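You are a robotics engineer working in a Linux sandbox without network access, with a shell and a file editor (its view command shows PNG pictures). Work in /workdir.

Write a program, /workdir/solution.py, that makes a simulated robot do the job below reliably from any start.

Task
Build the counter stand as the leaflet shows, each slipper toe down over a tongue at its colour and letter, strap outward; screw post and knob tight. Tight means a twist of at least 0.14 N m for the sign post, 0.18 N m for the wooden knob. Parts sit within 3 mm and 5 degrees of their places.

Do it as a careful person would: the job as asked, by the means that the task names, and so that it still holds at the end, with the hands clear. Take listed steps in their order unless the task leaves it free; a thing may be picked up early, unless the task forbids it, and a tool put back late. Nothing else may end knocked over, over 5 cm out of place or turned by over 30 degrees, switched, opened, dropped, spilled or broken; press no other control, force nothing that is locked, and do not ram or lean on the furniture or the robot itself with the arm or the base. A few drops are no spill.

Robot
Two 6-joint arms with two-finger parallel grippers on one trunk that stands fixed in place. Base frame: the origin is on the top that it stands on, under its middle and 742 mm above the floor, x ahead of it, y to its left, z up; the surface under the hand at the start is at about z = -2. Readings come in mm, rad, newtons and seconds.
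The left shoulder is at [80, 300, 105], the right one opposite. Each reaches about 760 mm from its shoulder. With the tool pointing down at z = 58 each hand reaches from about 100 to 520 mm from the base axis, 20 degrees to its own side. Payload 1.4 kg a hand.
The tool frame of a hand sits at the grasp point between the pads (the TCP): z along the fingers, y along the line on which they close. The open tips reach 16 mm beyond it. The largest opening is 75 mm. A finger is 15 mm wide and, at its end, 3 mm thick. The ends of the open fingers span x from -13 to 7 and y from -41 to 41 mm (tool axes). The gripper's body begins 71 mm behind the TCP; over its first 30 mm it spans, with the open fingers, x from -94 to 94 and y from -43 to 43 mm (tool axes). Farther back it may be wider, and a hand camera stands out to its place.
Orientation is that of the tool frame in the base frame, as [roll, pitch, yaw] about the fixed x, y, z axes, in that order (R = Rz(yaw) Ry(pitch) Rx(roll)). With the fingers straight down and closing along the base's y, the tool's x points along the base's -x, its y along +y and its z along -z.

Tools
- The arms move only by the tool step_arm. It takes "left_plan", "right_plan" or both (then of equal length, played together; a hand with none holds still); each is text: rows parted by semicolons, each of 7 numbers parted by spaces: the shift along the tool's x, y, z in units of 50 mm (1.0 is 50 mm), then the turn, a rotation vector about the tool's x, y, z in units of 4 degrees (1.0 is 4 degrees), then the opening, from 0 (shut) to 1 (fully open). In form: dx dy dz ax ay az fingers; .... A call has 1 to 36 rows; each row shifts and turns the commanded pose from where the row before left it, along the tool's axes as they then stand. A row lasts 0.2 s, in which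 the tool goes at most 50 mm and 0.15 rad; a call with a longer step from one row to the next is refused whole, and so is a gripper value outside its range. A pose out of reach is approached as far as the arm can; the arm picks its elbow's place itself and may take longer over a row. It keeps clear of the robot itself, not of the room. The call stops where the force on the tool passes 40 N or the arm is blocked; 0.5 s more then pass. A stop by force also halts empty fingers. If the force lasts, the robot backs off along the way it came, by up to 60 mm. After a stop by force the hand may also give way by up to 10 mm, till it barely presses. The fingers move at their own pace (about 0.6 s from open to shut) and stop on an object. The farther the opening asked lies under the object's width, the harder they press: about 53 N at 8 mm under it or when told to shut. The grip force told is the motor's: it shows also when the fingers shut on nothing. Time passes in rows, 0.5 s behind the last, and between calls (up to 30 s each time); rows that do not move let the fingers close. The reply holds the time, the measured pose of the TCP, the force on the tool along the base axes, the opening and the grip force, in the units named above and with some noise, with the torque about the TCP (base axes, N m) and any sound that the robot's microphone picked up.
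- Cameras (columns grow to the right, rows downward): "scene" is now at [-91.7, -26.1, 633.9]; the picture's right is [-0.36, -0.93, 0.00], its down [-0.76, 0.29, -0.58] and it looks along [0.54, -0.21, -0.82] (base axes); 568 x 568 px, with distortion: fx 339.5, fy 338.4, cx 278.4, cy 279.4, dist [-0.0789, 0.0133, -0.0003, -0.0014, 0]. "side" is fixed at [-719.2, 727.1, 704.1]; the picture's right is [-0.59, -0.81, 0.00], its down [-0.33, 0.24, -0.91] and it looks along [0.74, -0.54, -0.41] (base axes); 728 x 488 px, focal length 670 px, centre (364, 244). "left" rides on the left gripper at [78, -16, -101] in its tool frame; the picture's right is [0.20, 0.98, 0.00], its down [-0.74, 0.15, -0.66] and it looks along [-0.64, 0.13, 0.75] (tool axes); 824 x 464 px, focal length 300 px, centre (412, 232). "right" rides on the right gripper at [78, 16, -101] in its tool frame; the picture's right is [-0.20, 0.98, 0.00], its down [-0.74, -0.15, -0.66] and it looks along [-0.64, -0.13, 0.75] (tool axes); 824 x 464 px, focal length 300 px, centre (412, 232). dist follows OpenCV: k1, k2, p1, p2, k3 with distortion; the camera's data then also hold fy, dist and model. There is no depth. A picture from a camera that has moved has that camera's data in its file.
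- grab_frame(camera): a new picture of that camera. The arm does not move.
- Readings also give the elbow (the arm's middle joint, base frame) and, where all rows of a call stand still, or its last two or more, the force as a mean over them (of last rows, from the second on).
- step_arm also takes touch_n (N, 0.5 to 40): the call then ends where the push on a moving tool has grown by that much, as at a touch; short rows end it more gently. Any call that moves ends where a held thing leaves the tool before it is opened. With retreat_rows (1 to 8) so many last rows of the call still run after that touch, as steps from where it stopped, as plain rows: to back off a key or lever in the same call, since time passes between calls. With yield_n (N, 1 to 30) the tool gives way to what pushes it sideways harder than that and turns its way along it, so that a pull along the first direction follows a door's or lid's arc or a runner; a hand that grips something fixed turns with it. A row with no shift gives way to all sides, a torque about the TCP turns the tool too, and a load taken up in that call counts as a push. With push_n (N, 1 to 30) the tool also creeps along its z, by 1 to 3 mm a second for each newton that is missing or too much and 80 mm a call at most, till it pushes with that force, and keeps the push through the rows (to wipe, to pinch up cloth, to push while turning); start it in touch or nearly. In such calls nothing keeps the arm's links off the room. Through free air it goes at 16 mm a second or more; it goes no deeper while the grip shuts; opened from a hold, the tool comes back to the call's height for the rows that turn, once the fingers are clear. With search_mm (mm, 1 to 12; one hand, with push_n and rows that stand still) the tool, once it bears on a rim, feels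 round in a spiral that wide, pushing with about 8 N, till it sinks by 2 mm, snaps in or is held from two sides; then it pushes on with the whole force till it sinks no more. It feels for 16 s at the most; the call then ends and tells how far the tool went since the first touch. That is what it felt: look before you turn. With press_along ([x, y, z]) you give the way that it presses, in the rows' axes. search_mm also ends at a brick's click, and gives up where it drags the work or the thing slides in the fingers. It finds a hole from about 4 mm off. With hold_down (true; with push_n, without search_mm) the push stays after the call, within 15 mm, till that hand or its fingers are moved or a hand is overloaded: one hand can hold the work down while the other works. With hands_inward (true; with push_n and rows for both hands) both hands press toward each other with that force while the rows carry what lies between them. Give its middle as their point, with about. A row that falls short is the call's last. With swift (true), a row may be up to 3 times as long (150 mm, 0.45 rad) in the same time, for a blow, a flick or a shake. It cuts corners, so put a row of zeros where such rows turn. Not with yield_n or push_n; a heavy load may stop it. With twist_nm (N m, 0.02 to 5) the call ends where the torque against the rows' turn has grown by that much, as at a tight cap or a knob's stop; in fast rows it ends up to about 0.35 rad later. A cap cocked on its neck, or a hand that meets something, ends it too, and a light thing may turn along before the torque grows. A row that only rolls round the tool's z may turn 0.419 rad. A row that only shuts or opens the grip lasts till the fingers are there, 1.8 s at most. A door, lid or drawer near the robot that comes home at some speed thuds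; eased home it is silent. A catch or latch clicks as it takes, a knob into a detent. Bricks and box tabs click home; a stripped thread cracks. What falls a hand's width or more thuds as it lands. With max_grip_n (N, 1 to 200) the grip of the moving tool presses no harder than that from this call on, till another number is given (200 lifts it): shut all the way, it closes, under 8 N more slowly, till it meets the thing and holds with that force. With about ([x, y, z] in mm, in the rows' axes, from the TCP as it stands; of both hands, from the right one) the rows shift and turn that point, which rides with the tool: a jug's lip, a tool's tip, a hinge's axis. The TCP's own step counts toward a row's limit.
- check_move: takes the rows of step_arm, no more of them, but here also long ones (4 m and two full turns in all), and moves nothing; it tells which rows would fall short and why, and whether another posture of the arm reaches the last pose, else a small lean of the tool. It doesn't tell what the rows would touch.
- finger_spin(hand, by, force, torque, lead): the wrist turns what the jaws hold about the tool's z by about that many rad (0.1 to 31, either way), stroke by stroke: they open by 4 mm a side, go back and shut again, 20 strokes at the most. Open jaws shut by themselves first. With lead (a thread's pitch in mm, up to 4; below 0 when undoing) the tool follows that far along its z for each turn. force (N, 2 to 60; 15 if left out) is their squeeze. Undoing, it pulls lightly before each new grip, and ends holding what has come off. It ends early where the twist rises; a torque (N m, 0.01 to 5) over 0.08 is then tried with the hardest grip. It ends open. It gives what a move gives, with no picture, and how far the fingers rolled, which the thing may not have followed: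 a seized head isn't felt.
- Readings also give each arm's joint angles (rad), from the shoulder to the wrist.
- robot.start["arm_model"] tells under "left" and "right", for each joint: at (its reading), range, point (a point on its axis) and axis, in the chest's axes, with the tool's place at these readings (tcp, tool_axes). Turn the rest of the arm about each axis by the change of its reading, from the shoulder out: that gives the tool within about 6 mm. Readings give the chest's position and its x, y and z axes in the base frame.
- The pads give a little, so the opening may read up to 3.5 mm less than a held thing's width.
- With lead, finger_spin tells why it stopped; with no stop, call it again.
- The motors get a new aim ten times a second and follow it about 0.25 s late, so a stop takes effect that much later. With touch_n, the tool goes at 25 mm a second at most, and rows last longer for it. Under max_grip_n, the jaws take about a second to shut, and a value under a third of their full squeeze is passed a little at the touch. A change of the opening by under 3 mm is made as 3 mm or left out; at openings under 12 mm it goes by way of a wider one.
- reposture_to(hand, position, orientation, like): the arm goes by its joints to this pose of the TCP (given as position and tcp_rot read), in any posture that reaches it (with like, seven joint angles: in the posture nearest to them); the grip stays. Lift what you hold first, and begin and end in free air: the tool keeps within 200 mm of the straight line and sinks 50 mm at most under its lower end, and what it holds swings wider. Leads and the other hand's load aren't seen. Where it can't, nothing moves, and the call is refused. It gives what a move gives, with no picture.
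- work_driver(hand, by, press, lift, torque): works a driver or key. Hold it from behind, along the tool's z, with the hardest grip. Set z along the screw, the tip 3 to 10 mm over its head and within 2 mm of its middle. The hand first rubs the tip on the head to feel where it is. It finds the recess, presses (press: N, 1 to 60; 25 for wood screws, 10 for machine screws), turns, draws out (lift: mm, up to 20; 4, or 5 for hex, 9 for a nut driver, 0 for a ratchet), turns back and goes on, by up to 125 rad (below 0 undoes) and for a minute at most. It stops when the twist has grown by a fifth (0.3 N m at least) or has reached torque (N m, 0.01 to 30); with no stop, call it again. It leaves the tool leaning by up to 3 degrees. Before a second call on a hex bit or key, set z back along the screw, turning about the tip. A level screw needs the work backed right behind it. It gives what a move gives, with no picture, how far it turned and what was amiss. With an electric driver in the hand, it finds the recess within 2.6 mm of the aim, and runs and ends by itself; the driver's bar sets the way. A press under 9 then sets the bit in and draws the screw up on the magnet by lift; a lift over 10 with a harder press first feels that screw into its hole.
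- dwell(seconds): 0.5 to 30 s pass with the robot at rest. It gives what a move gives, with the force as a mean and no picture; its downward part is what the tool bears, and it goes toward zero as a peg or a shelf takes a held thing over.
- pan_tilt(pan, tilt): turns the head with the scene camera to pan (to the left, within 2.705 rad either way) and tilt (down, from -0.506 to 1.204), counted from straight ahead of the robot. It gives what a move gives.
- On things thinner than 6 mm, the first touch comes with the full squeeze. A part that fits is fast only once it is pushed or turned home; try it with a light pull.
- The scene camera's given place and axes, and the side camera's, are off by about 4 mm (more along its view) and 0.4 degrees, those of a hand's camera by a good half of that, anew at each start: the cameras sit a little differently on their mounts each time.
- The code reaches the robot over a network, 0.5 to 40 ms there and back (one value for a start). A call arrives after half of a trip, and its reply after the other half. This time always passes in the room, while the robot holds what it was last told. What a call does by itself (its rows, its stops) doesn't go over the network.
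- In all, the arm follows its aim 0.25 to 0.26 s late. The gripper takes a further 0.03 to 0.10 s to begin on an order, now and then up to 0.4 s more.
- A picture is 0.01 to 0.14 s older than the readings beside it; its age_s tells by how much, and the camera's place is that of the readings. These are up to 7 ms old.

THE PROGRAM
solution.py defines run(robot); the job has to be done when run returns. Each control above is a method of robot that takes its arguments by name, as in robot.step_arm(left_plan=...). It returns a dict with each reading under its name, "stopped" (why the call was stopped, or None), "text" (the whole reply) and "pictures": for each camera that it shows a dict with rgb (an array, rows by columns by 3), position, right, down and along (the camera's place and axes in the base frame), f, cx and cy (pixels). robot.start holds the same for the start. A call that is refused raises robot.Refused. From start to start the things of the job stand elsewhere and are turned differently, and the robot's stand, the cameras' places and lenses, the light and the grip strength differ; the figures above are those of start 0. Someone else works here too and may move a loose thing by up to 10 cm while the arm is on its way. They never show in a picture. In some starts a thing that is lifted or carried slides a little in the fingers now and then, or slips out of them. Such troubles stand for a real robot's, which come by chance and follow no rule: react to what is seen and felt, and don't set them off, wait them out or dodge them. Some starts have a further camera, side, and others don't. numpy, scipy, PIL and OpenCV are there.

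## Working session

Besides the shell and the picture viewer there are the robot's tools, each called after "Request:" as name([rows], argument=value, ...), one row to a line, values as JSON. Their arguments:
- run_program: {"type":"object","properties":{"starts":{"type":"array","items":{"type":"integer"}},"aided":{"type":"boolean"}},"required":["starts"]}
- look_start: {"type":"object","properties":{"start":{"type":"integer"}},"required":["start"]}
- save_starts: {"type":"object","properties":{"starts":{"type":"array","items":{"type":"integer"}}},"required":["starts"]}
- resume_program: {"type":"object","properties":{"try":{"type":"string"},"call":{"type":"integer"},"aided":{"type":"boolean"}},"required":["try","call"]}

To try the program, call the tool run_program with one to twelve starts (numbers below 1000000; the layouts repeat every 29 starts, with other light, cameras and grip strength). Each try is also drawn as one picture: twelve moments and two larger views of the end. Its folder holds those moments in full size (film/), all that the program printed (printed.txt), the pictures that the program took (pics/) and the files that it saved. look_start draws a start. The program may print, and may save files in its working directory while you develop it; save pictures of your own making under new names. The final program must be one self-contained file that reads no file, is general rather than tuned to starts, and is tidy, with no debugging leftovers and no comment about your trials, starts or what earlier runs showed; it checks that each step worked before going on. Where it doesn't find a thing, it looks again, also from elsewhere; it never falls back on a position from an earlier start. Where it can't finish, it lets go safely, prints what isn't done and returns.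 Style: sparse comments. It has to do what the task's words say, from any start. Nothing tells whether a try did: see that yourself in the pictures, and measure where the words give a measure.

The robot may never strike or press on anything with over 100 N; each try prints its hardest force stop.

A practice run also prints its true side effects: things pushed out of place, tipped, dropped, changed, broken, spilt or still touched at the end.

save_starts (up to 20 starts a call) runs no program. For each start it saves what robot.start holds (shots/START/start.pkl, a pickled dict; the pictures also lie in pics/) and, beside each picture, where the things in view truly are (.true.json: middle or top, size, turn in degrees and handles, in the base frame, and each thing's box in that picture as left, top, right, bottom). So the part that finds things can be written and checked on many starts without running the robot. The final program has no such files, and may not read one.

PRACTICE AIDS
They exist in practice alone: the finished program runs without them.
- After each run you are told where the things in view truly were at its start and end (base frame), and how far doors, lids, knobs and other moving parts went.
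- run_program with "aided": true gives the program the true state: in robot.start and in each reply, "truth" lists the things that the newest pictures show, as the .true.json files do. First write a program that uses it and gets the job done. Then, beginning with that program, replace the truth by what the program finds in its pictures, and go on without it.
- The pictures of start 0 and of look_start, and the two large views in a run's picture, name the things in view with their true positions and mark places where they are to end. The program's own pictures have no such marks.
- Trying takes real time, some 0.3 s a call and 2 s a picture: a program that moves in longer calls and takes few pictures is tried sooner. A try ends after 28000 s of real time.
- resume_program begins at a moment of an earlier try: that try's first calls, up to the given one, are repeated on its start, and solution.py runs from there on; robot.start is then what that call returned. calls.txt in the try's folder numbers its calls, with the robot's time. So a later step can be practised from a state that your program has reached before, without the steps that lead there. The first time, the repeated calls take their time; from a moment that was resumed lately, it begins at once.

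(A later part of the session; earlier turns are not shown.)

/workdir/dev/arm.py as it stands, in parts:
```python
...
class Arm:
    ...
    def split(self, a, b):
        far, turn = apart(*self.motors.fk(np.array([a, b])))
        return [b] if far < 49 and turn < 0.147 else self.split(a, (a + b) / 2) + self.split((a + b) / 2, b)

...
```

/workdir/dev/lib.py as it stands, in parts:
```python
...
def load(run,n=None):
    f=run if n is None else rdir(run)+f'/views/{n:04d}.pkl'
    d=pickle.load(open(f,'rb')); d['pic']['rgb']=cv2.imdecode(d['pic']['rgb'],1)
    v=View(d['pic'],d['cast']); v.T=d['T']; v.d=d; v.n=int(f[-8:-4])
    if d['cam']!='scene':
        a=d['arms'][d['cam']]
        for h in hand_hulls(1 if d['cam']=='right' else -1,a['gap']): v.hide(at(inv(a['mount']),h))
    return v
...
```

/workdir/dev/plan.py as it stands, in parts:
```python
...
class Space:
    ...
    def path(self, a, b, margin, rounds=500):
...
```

View /workdir/v/a.jpg

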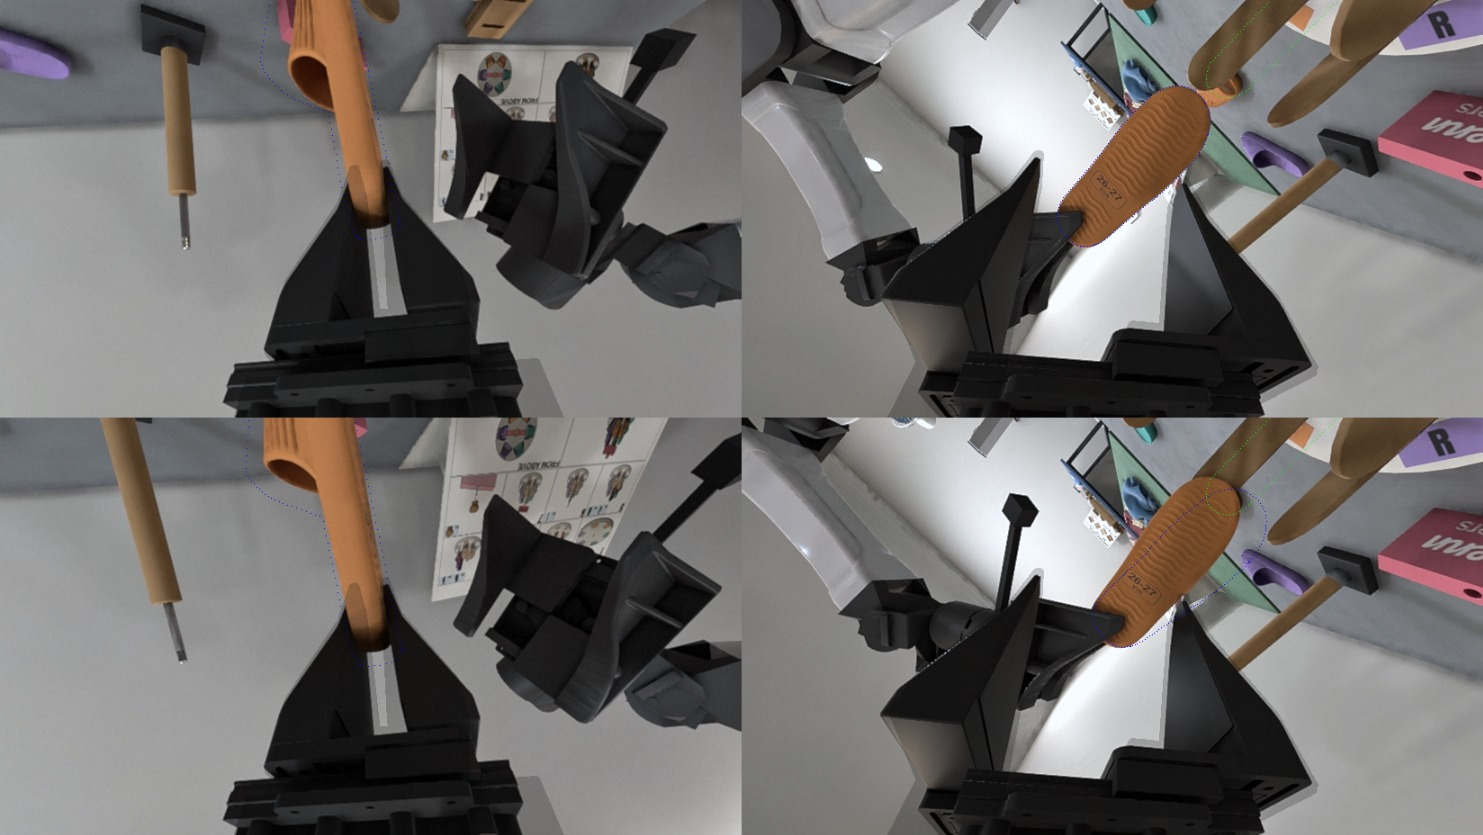

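```bash
cd /workdir/dev; awk '$1+0>=681 && $1+0<=720' ../runs/059_start252/log.txt | grep "base " | cut -c1-120; sed -n '/^class Calibration/,/^class /p' arm.py; sed -n '/    def sight(/,/    def observe/p;/    def update/,/^$/p;/    def loosen/,/^$/p' arm.py
```

```text
 691.9   base right True 63 0.99 [-0.51 0.07 0.40 0.04 0.04 -0.06 -0.04] 1.95
 691.9   base left False 19 0.93 [1.4 0.6 0.2 0.0 0.0 -0.0 0.0] 1.95
 704.4   base right False 0 0.00 [0.00 0.00 0.00 0.00 0.00 0.00 0.00] 5.35
 704.4   base left False 3 0.13 [0.10 -0.18 0.33 -0.01 -0.01 -0.00 0.01] 5.35
 713.0   base right False 0 0.00 [0.00 0.00 0.00 0.00 0.00 0.00 0.00] 3.24
 713.0   base left False 0 0.00 [0.00 0.00 0.00 0.00 0.00 0.00 0.00] 3.24
 718.9   base right False 1 1.00 [-0.46 -0.02 -0.39 -0.00 0.02 -0.00 -0.02] 1.31
 718.9   base left False 0 0.00 [0.00 0.00 0.00 0.00 0.00 0.00 0.00] 1.31
class Calibration:
    """Kalman filter over each arm's joint offsets, passing errors, camera mount, sag and stance, the base's pose, and
    the errors in the poses of the part in the hand and of one part at rest."""

    ARM = np.r_[0.015, 0.015, 0.02, 0.05, 0.04, 0.04, 8e-4, 1e-3, 1e-3, 1.2e-3, 1.5e-3, 1.5e-3, [0.1] * 3,
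                1.6, 1.6, 3, [0.003] * 3, 0, 4e-4, 8e-4, 1.5e-3, 0, 0, 2, 2, 1.5, 0.007, 0.016, 0]
    OFFSET, PASSING, SHIFT, MOUNT, SAG, STANCE = map(slice, (0, 6, 12, 15, 21, 27), (6, 12, 15, 21, 27, 33))
    BASE, HELD, RESTING = slice(66, 70), slice(70, 76), slice(76, 82)

    def __init__(self):
        self.x, self.spread = np.zeros(82), np.r_[self.ARM, self.ARM, np.zeros(16)]
        self.P = np.diag(self.spread ** 2)

    def part(self, arm, which, x=None):
        return (self.x if x is None else x)[arm.slot:][which]

    def base(self, x=None):
        x = (self.x if x is None else x)[self.BASE]
        return pose(rz(x[3]), x[:3])

    def reset(self, slot, cover, value=0):
        self.P[slot], self.P[:, slot] = 0, 0
        self.x[slot], self.P[slot, slot] = value, cover

    def set_base(self, T, spread):
        self.reset(self.BASE, np.diag(np.square(spread)), [*T[:3, 3], heading(T[:3, 0])])

    def moved(self, arm, amount):
        i, keep = arm.slot + np.r_[self.PASSING, self.SHIFT], np.exp(-amount / 0.5 - np.repeat([0.1, 0], [6, 3]))
        self.x[i] *= keep
        self.P[i] *= keep[:, None]
        self.P[:, i] *= keep
        self.P[i, i] += (1 - keep ** 2) * self.spread[i] ** 2

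    def shake_base(self, far):
        self.P[self.BASE, self.BASE] += np.diag([far, far, 0, far / 130]) ** 2

    def distrust(self, arm):
        i = arm.slot + np.r_[self.SHIFT]
        self.spread[i] = 2.0
        self.P[i, i] += 25

    def slopes(self, predict, x):
        guess = inv(predict(x))
        return np.array([untwist(guess @ predict(x + d)) for d in np.eye(len(x)) * 1e-5]).T / 1e-5

    def doubt(self, predict):
        J = self.slopes(predict, self.x)
        return J @ self.P @ J.T

    def update(self, predict, seen, fit, floor=0.0, gate=np.inf):
        noise = np.linalg.inv(fit.info + np.diag([1e-3] * 3 + [3.0] * 3))
        x, further, noise = self.x, noise @ fit.pull, noise + floor
        for _ in range(2):
            J = self.slopes(predict, x)
            miss = untwist(inv(predict(x)) @ seen) + further + J @ (x - self.x)
            S = np.linalg.inv(J @ self.P @ J.T + noise)
            K = self.P @ J.T @ S
            x = self.x + K @ miss
        self.surprise = miss @ S @ miss  # DEV
        if miss @ S @ miss > gate:
            return False
        A = np.eye(len(x)) - K @ J
        self.x, self.P = x, A @ self.P @ A.T + K @ noise @ K.T
        return True


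class Drive:
    def update(self, predict, seen, fit, floor=0.0, gate=np.inf):
        noise = np.linalg.inv(fit.info + np.diag([1e-3] * 3 + [3.0] * 3))
        x, further, noise = self.x, noise @ fit.pull, noise + floor
        for _ in range(2):
            J = self.slopes(predict, x)
            miss = untwist(inv(predict(x)) @ seen) + further + J @ (x - self.x)
            S = np.linalg.inv(J @ self.P @ J.T + noise)
            K = self.P @ J.T @ S
            x = self.x + K @ miss
        self.surprise = miss @ S @ miss  # DEV
        if miss @ S @ miss > gate:
            return False
        A = np.eye(len(x)) - K @ J
        self.x, self.P = x, A @ self.P @ A.T + K @ noise @ K.T
        return True

    def loosen(self, thing, spread, pivot=np.eye(4)):
        """Take the thing's pose as unsure: about the TCP if it is held, else about pivot."""
        if thing.hand:
            self.cal.reset(self.cal.HELD, variance(spread, inv(thing.grip)))
        else:
            self.cal.reset(self.cal.RESTING, variance(spread, pivot))
            self.resting = thing

    def update(self, view, place, fit, floor=0.0, gate=60):
        cal, before = self.cal, inv(self.cal.base())
        ok = cal.update(lambda x: inv(view.arm.camera(x)) @ place(x), inv(view.T) @ fit.T, fit, floor, gate)
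        for arm in self.arms:
            arm.chain.stance = arm.stance()
            if arm.held:
                arm.held.grip = arm.held.grip @ twist(cal.x[cal.HELD])
        for thing in self.things.values():
            if thing.mounted:
                thing.T = cal.base() @ before @ thing.T
        if self.resting:
            self.resting.T = self.resting.T @ twist(cal.x[cal.RESTING])
        cal.x[cal.HELD] = cal.x[cal.RESTING] = 0
        return ok

    def sight(self, thing, view, share=0.5):
        """Correct the poses of a loosened thing and of the arms by a picture from a hand that has not moved since."""
        cal, arm = self.cal, view.arm

        def place(x):
            if thing.hand:
                return thing.hand.tool(x) @ thing.grip @ twist(x[cal.HELD])
            return (cal.base(x) @ inv(cal.base()) @ thing.T if thing.mounted else thing.T) @ twist(x[cal.RESTING])

        view.T = arm.camera()
        prior = cal.doubt(lambda x: inv(arm.camera(x)) @ place(x)) + thing.vagueness
        floor = thing.vagueness + (variance([1, 0, 1, 0, 3, 0], inv(thing.grip)) if thing.soft and arm is thing.hand else 0)
        trials = [view.project(at(thing.place @ twist(d), thing.cloud[:, :3]))
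                  for d in (0 * prior[0], *np.linalg.cholesky(prior).T)]
        reach = 2 + 2 * np.sqrt(np.square(trials[1:] - trials[0]).sum((0, 2)))[view.shows(trials[0])].max(initial=2)
        fit = self.fit(thing, view, thing.place, 2 * prior, min(reach, 16))
        fit.ok = fit.met > 12 and fit.share > share and self.update(view, place, fit, floor)
        note("  sight", thing.name, arm.name, fit.ok, fit.shown, fit.share, round(reach), fit.x * [1, 1, 1, 57, 57, 57, 1], cal.surprise)
        return fit

    def sight_base(self, view, rough=False):
        guess, view.T = self.cal.base(), view.arm.camera()
        if rough:
            heights, turns = (range(-30, 31, 15), (-5, 0, 5)) if self.table is None else ([0], range(-30, 31, 5))
            found = max((seek_base(view, shifted(guess, z * UP), 120, np.multiply(turns, DEG)) for z in heights),
                        key=lambda match: match[0])[1]
            outline = self.screened(base_outline([]), guess, view, ["base"], None)
            fits = [Fit(outline, view, T, variance([20, 20, 20, 5, 5, 5]), reach) for T in (guess, found) for reach in (12, 24)]
            guess = max(fits, key=lambda fit: fit.met).T
        prior = variance([5, 5, 5, 1, 1, 1] if rough else [2, 2, 2, 0.3, 0.3, 0.3])
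        fit = Fit(self.screened(base_outline(self.free_slots), self.cal.base(), view, ["base"], None), view, guess, prior, 4)
        floor = variance([0.08] * 3 + [0.03] * 3)
        ok = fit.met > 25 and fit.share > 0.6 and self.update(view, self.cal.base, fit, floor, 45)
        if not ok and not rough and fit.shown > (25 if fit.share < 0.2 else 60):
            return self.sight_base(view, True)
        for far in (1, 30):
            if not ok and fit.met > 60 and fit.share > (0.68 if far == 1 else 0.8):
                self.cal.distrust(view.arm)
                self.cal.shake_base(far)
                ok = self.update(view, self.cal.base, fit, floor, 45)
        note("  base", view.arm.name, ok, round(fit.met), fit.share, fit.x * [1, 1, 1, 57, 57, 57, 1], getattr(self.cal, "surprise", 0))
        return ok

    def observe(self, arms, *things):
```

```bash
cd /workdir/dev; cat > q.py <<'E'
from lib import *
import re
v=load('059_start252',403); print(v.d['arms']['left']['q'], v.d['arms']['left']['T'][:3,3])
for r in sorted(glob.glob('/workdir/runs/05[469]_*')):
    if not os.path.exists(r+'/log.txt'): continue
    last={}; on=False; c=0
    for l in open(r+'/log.txt'):
        w=l.split()
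        if 'CHECKPOINT' in l and 'the tongue' in l: on=True
        if len(w)>3 and w[1]=='pic': last[w[3]]=int(w[2])
        if on and len(w)>5 and w[1]=='base' and float(w[5])>.6 and int(w[4])>25:
            x=np.array(re.search(r'\[(.*)\]',l).group(1).split(),float)
            if np.linalg.norm(x[:3])>4.5 and c<4:
                c+=1; d=pickle.load(open(r+'/views/%04d.pkl'%last[w[2]],'rb')); a=d['arms'][w[2]]
                print(r[-3:],w[0],w[2],w[3],w[4],w[5],(d['base'][:3,:3]@x[:3]).round(1),x[3:6],a['q'],a['T'][:3,3].round(),w[-1])
E
python3 q.py; sed -n '/    def tool/,/^$/p;/    def read/,/^$/p;/    def viewpoints/,/^$/p;/    def frames/,/^$/p' arm.py
```

```text
[-0.8   0.9   0.58  0.99 -1.19  0.25] [ 312.78 -180.73  218.73]
223 437.6 left True 146 0.74 [-6.4 -0.3  2.7] [-0.  -0.2 -0.1] [-0.36  0.77  0.94  1.19 -1.04  1.21] [469.  16. 133.] 14.42
223 1240.7 left True 35 0.77 [-4.7  0.5  2.3] [0.  0.1 0.1] [-0.58  0.79  0.99  1.3  -1.08 -1.27] [346. -87. 187.] 7.27
252 484.2 left True 145 0.72 [-6.2  0.2  2.5] [-0.  -0.2 -0.1] [-0.36  0.76  0.97  1.16 -1.03  1.22] [470.  15. 127.] 13.01
252 644.8 left True 39 0.70 [-3.8  2.4  1.8] [ 0.   0.1 -0. ] [-0.42  0.85  0.91  1.39 -0.01  1.39] [495. 151.  59.] 4.85
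    def read(self, reply):
        T = pose(Rot.from_euler("xyz", reply[self.name + "_tcp_rot"]).as_matrix(), reply[self.name + "_position"])
        s = self.motors.side
        q = (np.delete(reply[self.name + "_joint angles"], 2) - [0, 0, 0, 0, np.pi / 2, 0]) * [s, 1, 1, 1, -s, s]
        F, w = self.motors.fk(q), np.array([0.01, 0.01, 0.01, 1.5, 1.5, 1.5])
        J, miss = self.motors.jac(q) * w[:, None], np.r_[T[:3, 3] - F[:3, 3], rotvec(T[:3, :3] @ F[:3, :3].T)] * w
        self.reading = q + np.linalg.solve(J.T @ J + np.eye(6), J.T @ miss)
        self.load = gravity_torque(self.motors, self.reading)
        self.gap, self.squeeze = reply[self.name + "_finger_gap"], reply[self.name + "_finger_force"]
        self.force, self.torque = (np.array(reply[self.name + k]) for k in ("_contact_force", "_torque"))  # DEV

    def tool(self, x=None):
        T = self.motors.fk(self.reading + self.slack + self.error(self.reading, x, self.load))
        return self.stance(x) @ shifted(T, -self.chain.foot)

    def viewpoints(self, points, near, far, low=40, high=90, toward=None, count=6000):
        """Postures from which all the points show in the hand's picture."""
        rng, middle = self.rig.rng, np.mean(points, 0)
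        turn = rng.uniform(-np.pi, np.pi, count) if toward is None else toward[0] + toward[1] * rng.uniform(-1, 1, count)
        R = spin(2, turn) @ spin(1, (90 + rng.uniform(low, high, count)) * DEG) @ spin(2, rng.uniform(-np.pi, np.pi, count))
        C = np.tile(np.eye(4), (count, 1, 1))
        C[:, :3, 3] = middle - R[:, :, 2] * rng.uniform(near, far, (count, 1))
        C[:, :3, :3] = R @ spin(1, rng.uniform(-0.5, 0.5, count)) @ spin(0, rng.uniform(-0.5, -0.1, count))
        q, room = self.chain.ik(C @ inv(self.mount()))
        q, C = q[room > 0.05], C[room > 0.05]
        ok = self.frames(points, C)
        return q[ok], C[ok]

    def frames(self, points, C=None):
        C = self.camera() if C is None else C
        self.blank.hidden[:] = False
        for hull in hand_hulls(self.chain.side, self.gap):
            self.blank.hide(at(inv(self.mount()), hull), 8)
        P = (points - C[..., None, :3, 3]) @ C[..., :3, :3]
        return (self.blank.shows(self.blank.pixels(P), 12) & (P[..., 2] > 50)).all(-1)
```

```bash
cd /workdir/dev; ls; wc -l geo.py kin.py plan.py vis.py models.py parts.py see.py arm.py scout.py carry.py job.py; cat final.py; cat ed.py
```

```text
arm.py
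bak054
bak056
build.sh
carry.py
cp.py
devtools.py
e.py
ed.py
f1.py
f10.py
f11.py
f2.py
f3.py
f4.py
f5.py
f6.py
f7.py
f8.py
f9.py
fall.sh
fin.py
fin2.py
fin3.py
final.py
geo.py
job.py
job_046.bak
job_nudge.bak
job_regrasp.bak
jog.py
kin.py
lay.py
lg.sh
lib.py
mkcp.py
models.py
mont.py
old
p1.py
p2.py
p3.py
p4.py
parts.py
plan.py
q.py
q2.py
q3.py
q4.py
q5.py
q6.py
s1.py
s2.py
s3.py
s4.py
s5.py
s6.py
s7.py
s8.py
scout.py
see.py
spy.py
st.sh
t10.py
t12.py
t13.py
t14.py
t15.py
t16.py
t17.py
t18.py
t19.py
t20.py
t21.py
t22.py
t23.py
t24.py
t25.py
tboot.py
tjog.py
tlib.py
ttrue.py
vis.py
    98 geo.py
    70 kin.py
   164 plan.py
   164 vis.py
   126 models.py
   237 parts.py
   121 see.py
   592 arm.py
   319 scout.py
   522 carry.py
   609 job.py
  3022 total
import ast, re, sys
src = '\n\n\n'.join(open(f'/workdir/dev/{f}.py').read().strip('\n') for f in 'geo kin plan vis models parts see arm scout carry job'.split()) + '\n'
lines = src.split('\n'); drop = set()
for n in ast.walk(ast.parse(src)):
    if isinstance(n, ast.Expr) and isinstance(n.value, ast.Call) and getattr(n.value.func, 'id', '') == 'note':
        drop |= set(range(n.lineno - 1, n.end_lineno))
out = '\n'.join(l for i, l in enumerate(lines) if i not in drop and '# DEV' not in l)
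out = re.sub(r'\n{4,}', '\n\n\n', out); out = re.sub(r'\n{3,}(    )', r'\n\n\1', out)
tree = ast.parse(out)
open(sys.argv[1] if len(sys.argv) > 1 else '/workdir/solution.py', 'w').write(out)
words = re.findall(r'\w+', out)
for n in ast.walk(tree):
    if isinstance(n, (ast.FunctionDef, ast.ClassDef)) and words.count(n.name) < 2 and n.name != 'run': print('unused def', n.name)
    if isinstance(n, (ast.Import, ast.ImportFrom)):
        for a in n.names:
            if words.count(a.asname or a.name) < 2: print('unused import', a.name)
    if isinstance(n, ast.FunctionDef):
        st = {x.id for x in ast.walk(n) if isinstance(x, ast.Name) and isinstance(x.ctx, ast.Store)} | {a.arg for a in n.args.args}
        ld = {x.id for x in ast.walk(n) if isinstance(x, ast.Name) and isinstance(x.ctx, ast.Load)}
        if st - ld - {'_', 'self'}: print('unused local', n.name, st - ld - {'_', 'self'})
A = [x for x in ast.walk(tree) if isinstance(x, ast.Attribute)]
print('unused attrs', {x.attr for x in A if isinstance(x.ctx, ast.Store)} - {x.attr for x in A if isinstance(x.ctx, ast.Load)})
print('unused consts', {w for w in set(words) if w.isupper() and len(w) > 2 and words.count(w) < 2})
print(len(out.split('\n')), 'lines; longest', max(map(len, out.split('\n'))), '; over 130:', sum(len(l) > 130 for l in out.split('\n')))
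def sub(f,a,b,n=1):
    f='/workdir/dev/'+f; s=open(f).read(); assert s.count(a)>=1,(f,a); open(f,'w').write(s.replace(a,b,n))
def cut(f,a,b,new):
    f='/workdir/dev/'+f; s=open(f).read(); i=s.index(a); j=s.index(b,i) if b else len(s); open(f,'w').write(s[:i]+new+s[j:])
```

```bash
cd /workdir/dev; cat plan.py
```

```text
# Collision model and path search. The arm is a set of balls; things are boxes and upright drums.

def balls(a, b, r, n, r2=None):
    return np.column_stack([np.linspace(a, b, n), np.linspace(r, r if r2 is None else r2, n)])


def box(T, half):
    return T, np.array(half, float), False


def drum(T, radius, z0, z1):
    return T @ pose(p=[0, 0, (z0 + z1) / 2]), np.array([radius, radius, (z1 - z0) / 2]), True


def solid_distance(solid, P):
    T, half, round_ = solid
    d = np.abs((P - T[:3, 3]) @ T[:3, :3])
    if round_:
        d = np.stack([np.hypot(d[..., 0], d[..., 1]) - half[0], d[..., 2] - half[2]], -1)
    else:
        d = d - half
    out = np.maximum(d, 0)
    return np.sqrt((out * out).sum(-1)) + np.minimum(d.max(-1), 0)


def ball_gaps(P, r, Q, s):
    return np.sqrt(np.maximum((P * P).sum(-1)[..., None] - 2 * P @ Q.T + (Q * Q).sum(-1), 0)) - r[:, None] - s


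def ray_entry(solid, eye, D, grow):
    """Share of each ray eye + t D at which it enters the solid, or infinity."""
    T, half, round_ = solid
    o, d, half = (eye - T[:3, 3]) @ T[:3, :3], D @ T[:3, :3] + 1e-9, half + grow
    ends = np.sort([(-half - o) / d, (half - o) / d], 0)
    first, last = ends[0].max(1), ends[1].min(1)
    if round_:
        a, b = (d[:, :2] ** 2).sum(1), d[:, :2] @ o[:2]
        root = np.sqrt(np.maximum(b * b - a * (o[:2] @ o[:2] - half[0] ** 2), 0))
        first, last = np.maximum(first, (-b - root) / a), np.minimum(last, (root - b) / a)
    return np.where((first < last) & (last > 0), first, np.inf)


ARM_BALLS = {
    1: balls([0, 0, -220], [0, 0, 0], 45, 6, 55),
    2: np.vstack([balls([-200, 0, 0], [-170, 0, 0], 50, 2), balls([-130, 0, 0], [0, 0, 0], 38, 5, 42)]),
    3: np.array([[-35, 0, 35, 34], [0, 0, 65, 42], [0, 0, 0, 38]], float),
}


PALM_BALLS = np.vstack([balls([-44, 0, -140], [-44, 0, -108], 36, 2), balls([-24, -30, -84], [-24, 30, -84], 20, 3),
                        balls([-72, -28, -83], [-72, 28, -83], 21, 3), balls([0, 0, -112], [55, 0, -104], 12, 4, 20),
                        [[82, -12, -105, 24], [82, 12, -105, 24]]])
FINGER_BALLS = np.vstack([balls([4, 1.5, 12], [2, 3, -10], 4.5, 4, 6), balls([-7, 1.5, 10], [-21, 3, -11], 4.5, 4, 6),
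                          balls([-1, 5, -22], [-5, 10, -58], 9, 3, 15), balls([-25, 5, -22], [-58, 10, -66], 9, 4, 17),
                          [[-25, 10, -52, 14], [-84, 11, -68, 14]]])
FINGERTIPS = np.array([[x, s * y, z] for x, y, z in ((7, 2, 16), (0, 2, 15.4), (-13.7, 2.5, 8.8), (8, 6, -12), (-29, 6, -12))
                       for s in (1, -1)])


def hand_balls(gap, trim=0.0):
    finger = FINGER_BALLS + [0, gap / 2, 0, 0]
    finger[:-1, 3] -= trim
    return np.vstack([PALM_BALLS, finger, finger * [1, -1, 1, 1]])


def arm_balls(chain, q, hand):
    Rs, ps = chain.frames(q)
    parts = [(Rs[j], ps[j], b) for j, b in ARM_BALLS.items()] + [(Rs[5] @ TOOL0, ps[5], hand)]
    P = np.concatenate([b[:, :3] @ np.swapaxes(R, -1, -2) + p[..., None, :] for R, p, b in parts], -2)
    return P, np.concatenate([b[:, 3] for _, _, b in parts])


def wary(r):
    """The radii of an arm's balls toward the other arm, from whose wrist the robot keeps well away."""
    return r + 20 * (np.arange(len(r)) == 14)


class Space:
    """What one arm, with what it holds, has to keep clear of."""
    rng = np.random.default_rng(0)

    def __init__(self, chain, hand, solids, other, floor, barred, unknown):
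        self.chain, self.hand, self.solids, self.other, self.floor, self.barred = chain, hand, solids, other, floor, barred
        self.column, self.unknown = drum(pose(p=chain.foot), 70, -20, 150), unknown
        self.middles = np.array([s[0][:3, 3] for s in solids])
        self.sizes = np.array([[np.linalg.norm(s[1])] for s in solids])

    def gaps(self, q, cap=60.0):
        """For each posture, each ball's distance to the nearest thing, then that to the table or to unknown ground."""
        P, r = arm_balls(self.chain, np.atleast_2d(q), self.hand)
        d = np.full(P.shape[:2], float(cap))
        flat, radii, best = P.reshape(-1, 3), np.tile(r, len(P)), d.reshape(-1)
        lo, hi = (flat - radii[:, None]).min(0) - cap, (flat + radii[:, None]).max(0) + cap
        for k in np.flatnonzero(((self.middles + self.sizes > lo) & (self.middles - self.sizes < hi)).all(1)):
            off = flat - self.middles[k]
            near = np.flatnonzero(np.einsum("ij,ij->i", off, off) < (self.sizes[k] + radii + cap) ** 2)
            if len(near):
                best[near] = np.minimum(best[near], solid_distance(self.solids[k], flat[near]) - radii[near])
        n = len(self.hand)
        own = (np.linalg.norm(P[:, -n:, None] - P[:, None, :5], axis=-1) - r[:5]).min(2)
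        d[:, -n:] = np.minimum(d[:, -n:], np.minimum(own, solid_distance(self.column, P[:, -n:])) - r[-n:])
        if self.other is not None:
            d = np.minimum(d, ball_gaps(P, wary(r), *self.other).min(2) - 6)
        for posture in self.barred:
            d[:, 2] = np.minimum(d[:, 2], travel(q, posture) ** 2 / 150)
        return np.hstack([d, np.min([P[..., 2] - self.floor, *(solid_distance(s, P) for s in self.unknown)], 0) - r])

    def clearance(self, q, cap=60.0):
        return self.gaps(q, cap).min(1)

    def free(self, a, b, margin, ends):
        q = np.linspace(a, b, int(travel(a, b) / 9) + 2)
        n = len(ends[0][1]) // 2
        # From a tight spot the way has to widen, save at the shoulder, which can't get away.
        need, widening = np.repeat([margin, 2.5 * margin], n), np.tile(0.12 * np.clip(np.arange(n) - 1, -0.3, 1), 2)
        for end, has in ends:
            need = np.minimum(need, np.maximum(has - 1 + widening * travel(q, end)[:, None], has - 15))
        return all((self.gaps(q[k::4], margin + 1) >= need[k::4]).all() for k in range(min(4, len(q))))

    def path(self, a, b, margin, rounds=500):
        ends = [(q, self.gaps(q)[0]) for q in (a, b)]
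        if self.free(a, b, margin, ends):
            return [a, b]
        trees = [([a], [-1]), ([b], [-1])]
        lo = np.maximum(np.minimum(a, b) - [0.7, 0.9, 0.9, 1.0, 0.7, 0.7], self.chain.lo + 0.03)
        hi = np.minimum(np.maximum(a, b) + [0.7, 0.3, 0.7, 0.7, 0.7, 0.7], self.chain.hi - 0.03)

        def grow(tree, goal, steps):
            nodes, parents = tree
            k = int(np.argmin(travel(np.array(nodes), goal)))
            for _ in range(steps):
                far = travel(nodes[k], goal)
                q = nodes[k] + (goal - nodes[k]) * min(1, 90 / max(far, 1e-6))
                if self.chain.ik(self.chain.fk(q))[1] < 0 or not self.free(nodes[k], q, margin, ends):
                    break
                nodes.append(q)
                parents.append(k)
                k = len(nodes) - 1
                if far <= 90:
                    return k, True
            return k, False

        def branch(tree, k):
            return [] if k < 0 else branch(tree, tree[1][k]) + [tree[0][k]]

        for i in range(rounds):
            one, two = trees[i % 2], trees[1 - i % 2]
            k, _ = grow(one, self.rng.uniform(lo, hi), 3)
            m, met = grow(two, one[0][k], 40)
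            if met:
                way = branch(one, k) + branch(two, m)[::-1]
                return self.shorten(way[::-1] if i % 2 else way, margin, ends)
        return None

    def shorten(self, way, margin, ends):
        out, i = [way[0]], 0
        while i < len(way) - 1:
            i = next((j for j in range(len(way) - 1, i + 1, -1) if self.free(way[i], way[j], margin, ends)), i + 1)
            out.append(way[i])
        return out


def travel(a, b):
    return np.linalg.norm((a - b) * [480, 450, 380, 240, 180, 110], axis=-1)
```

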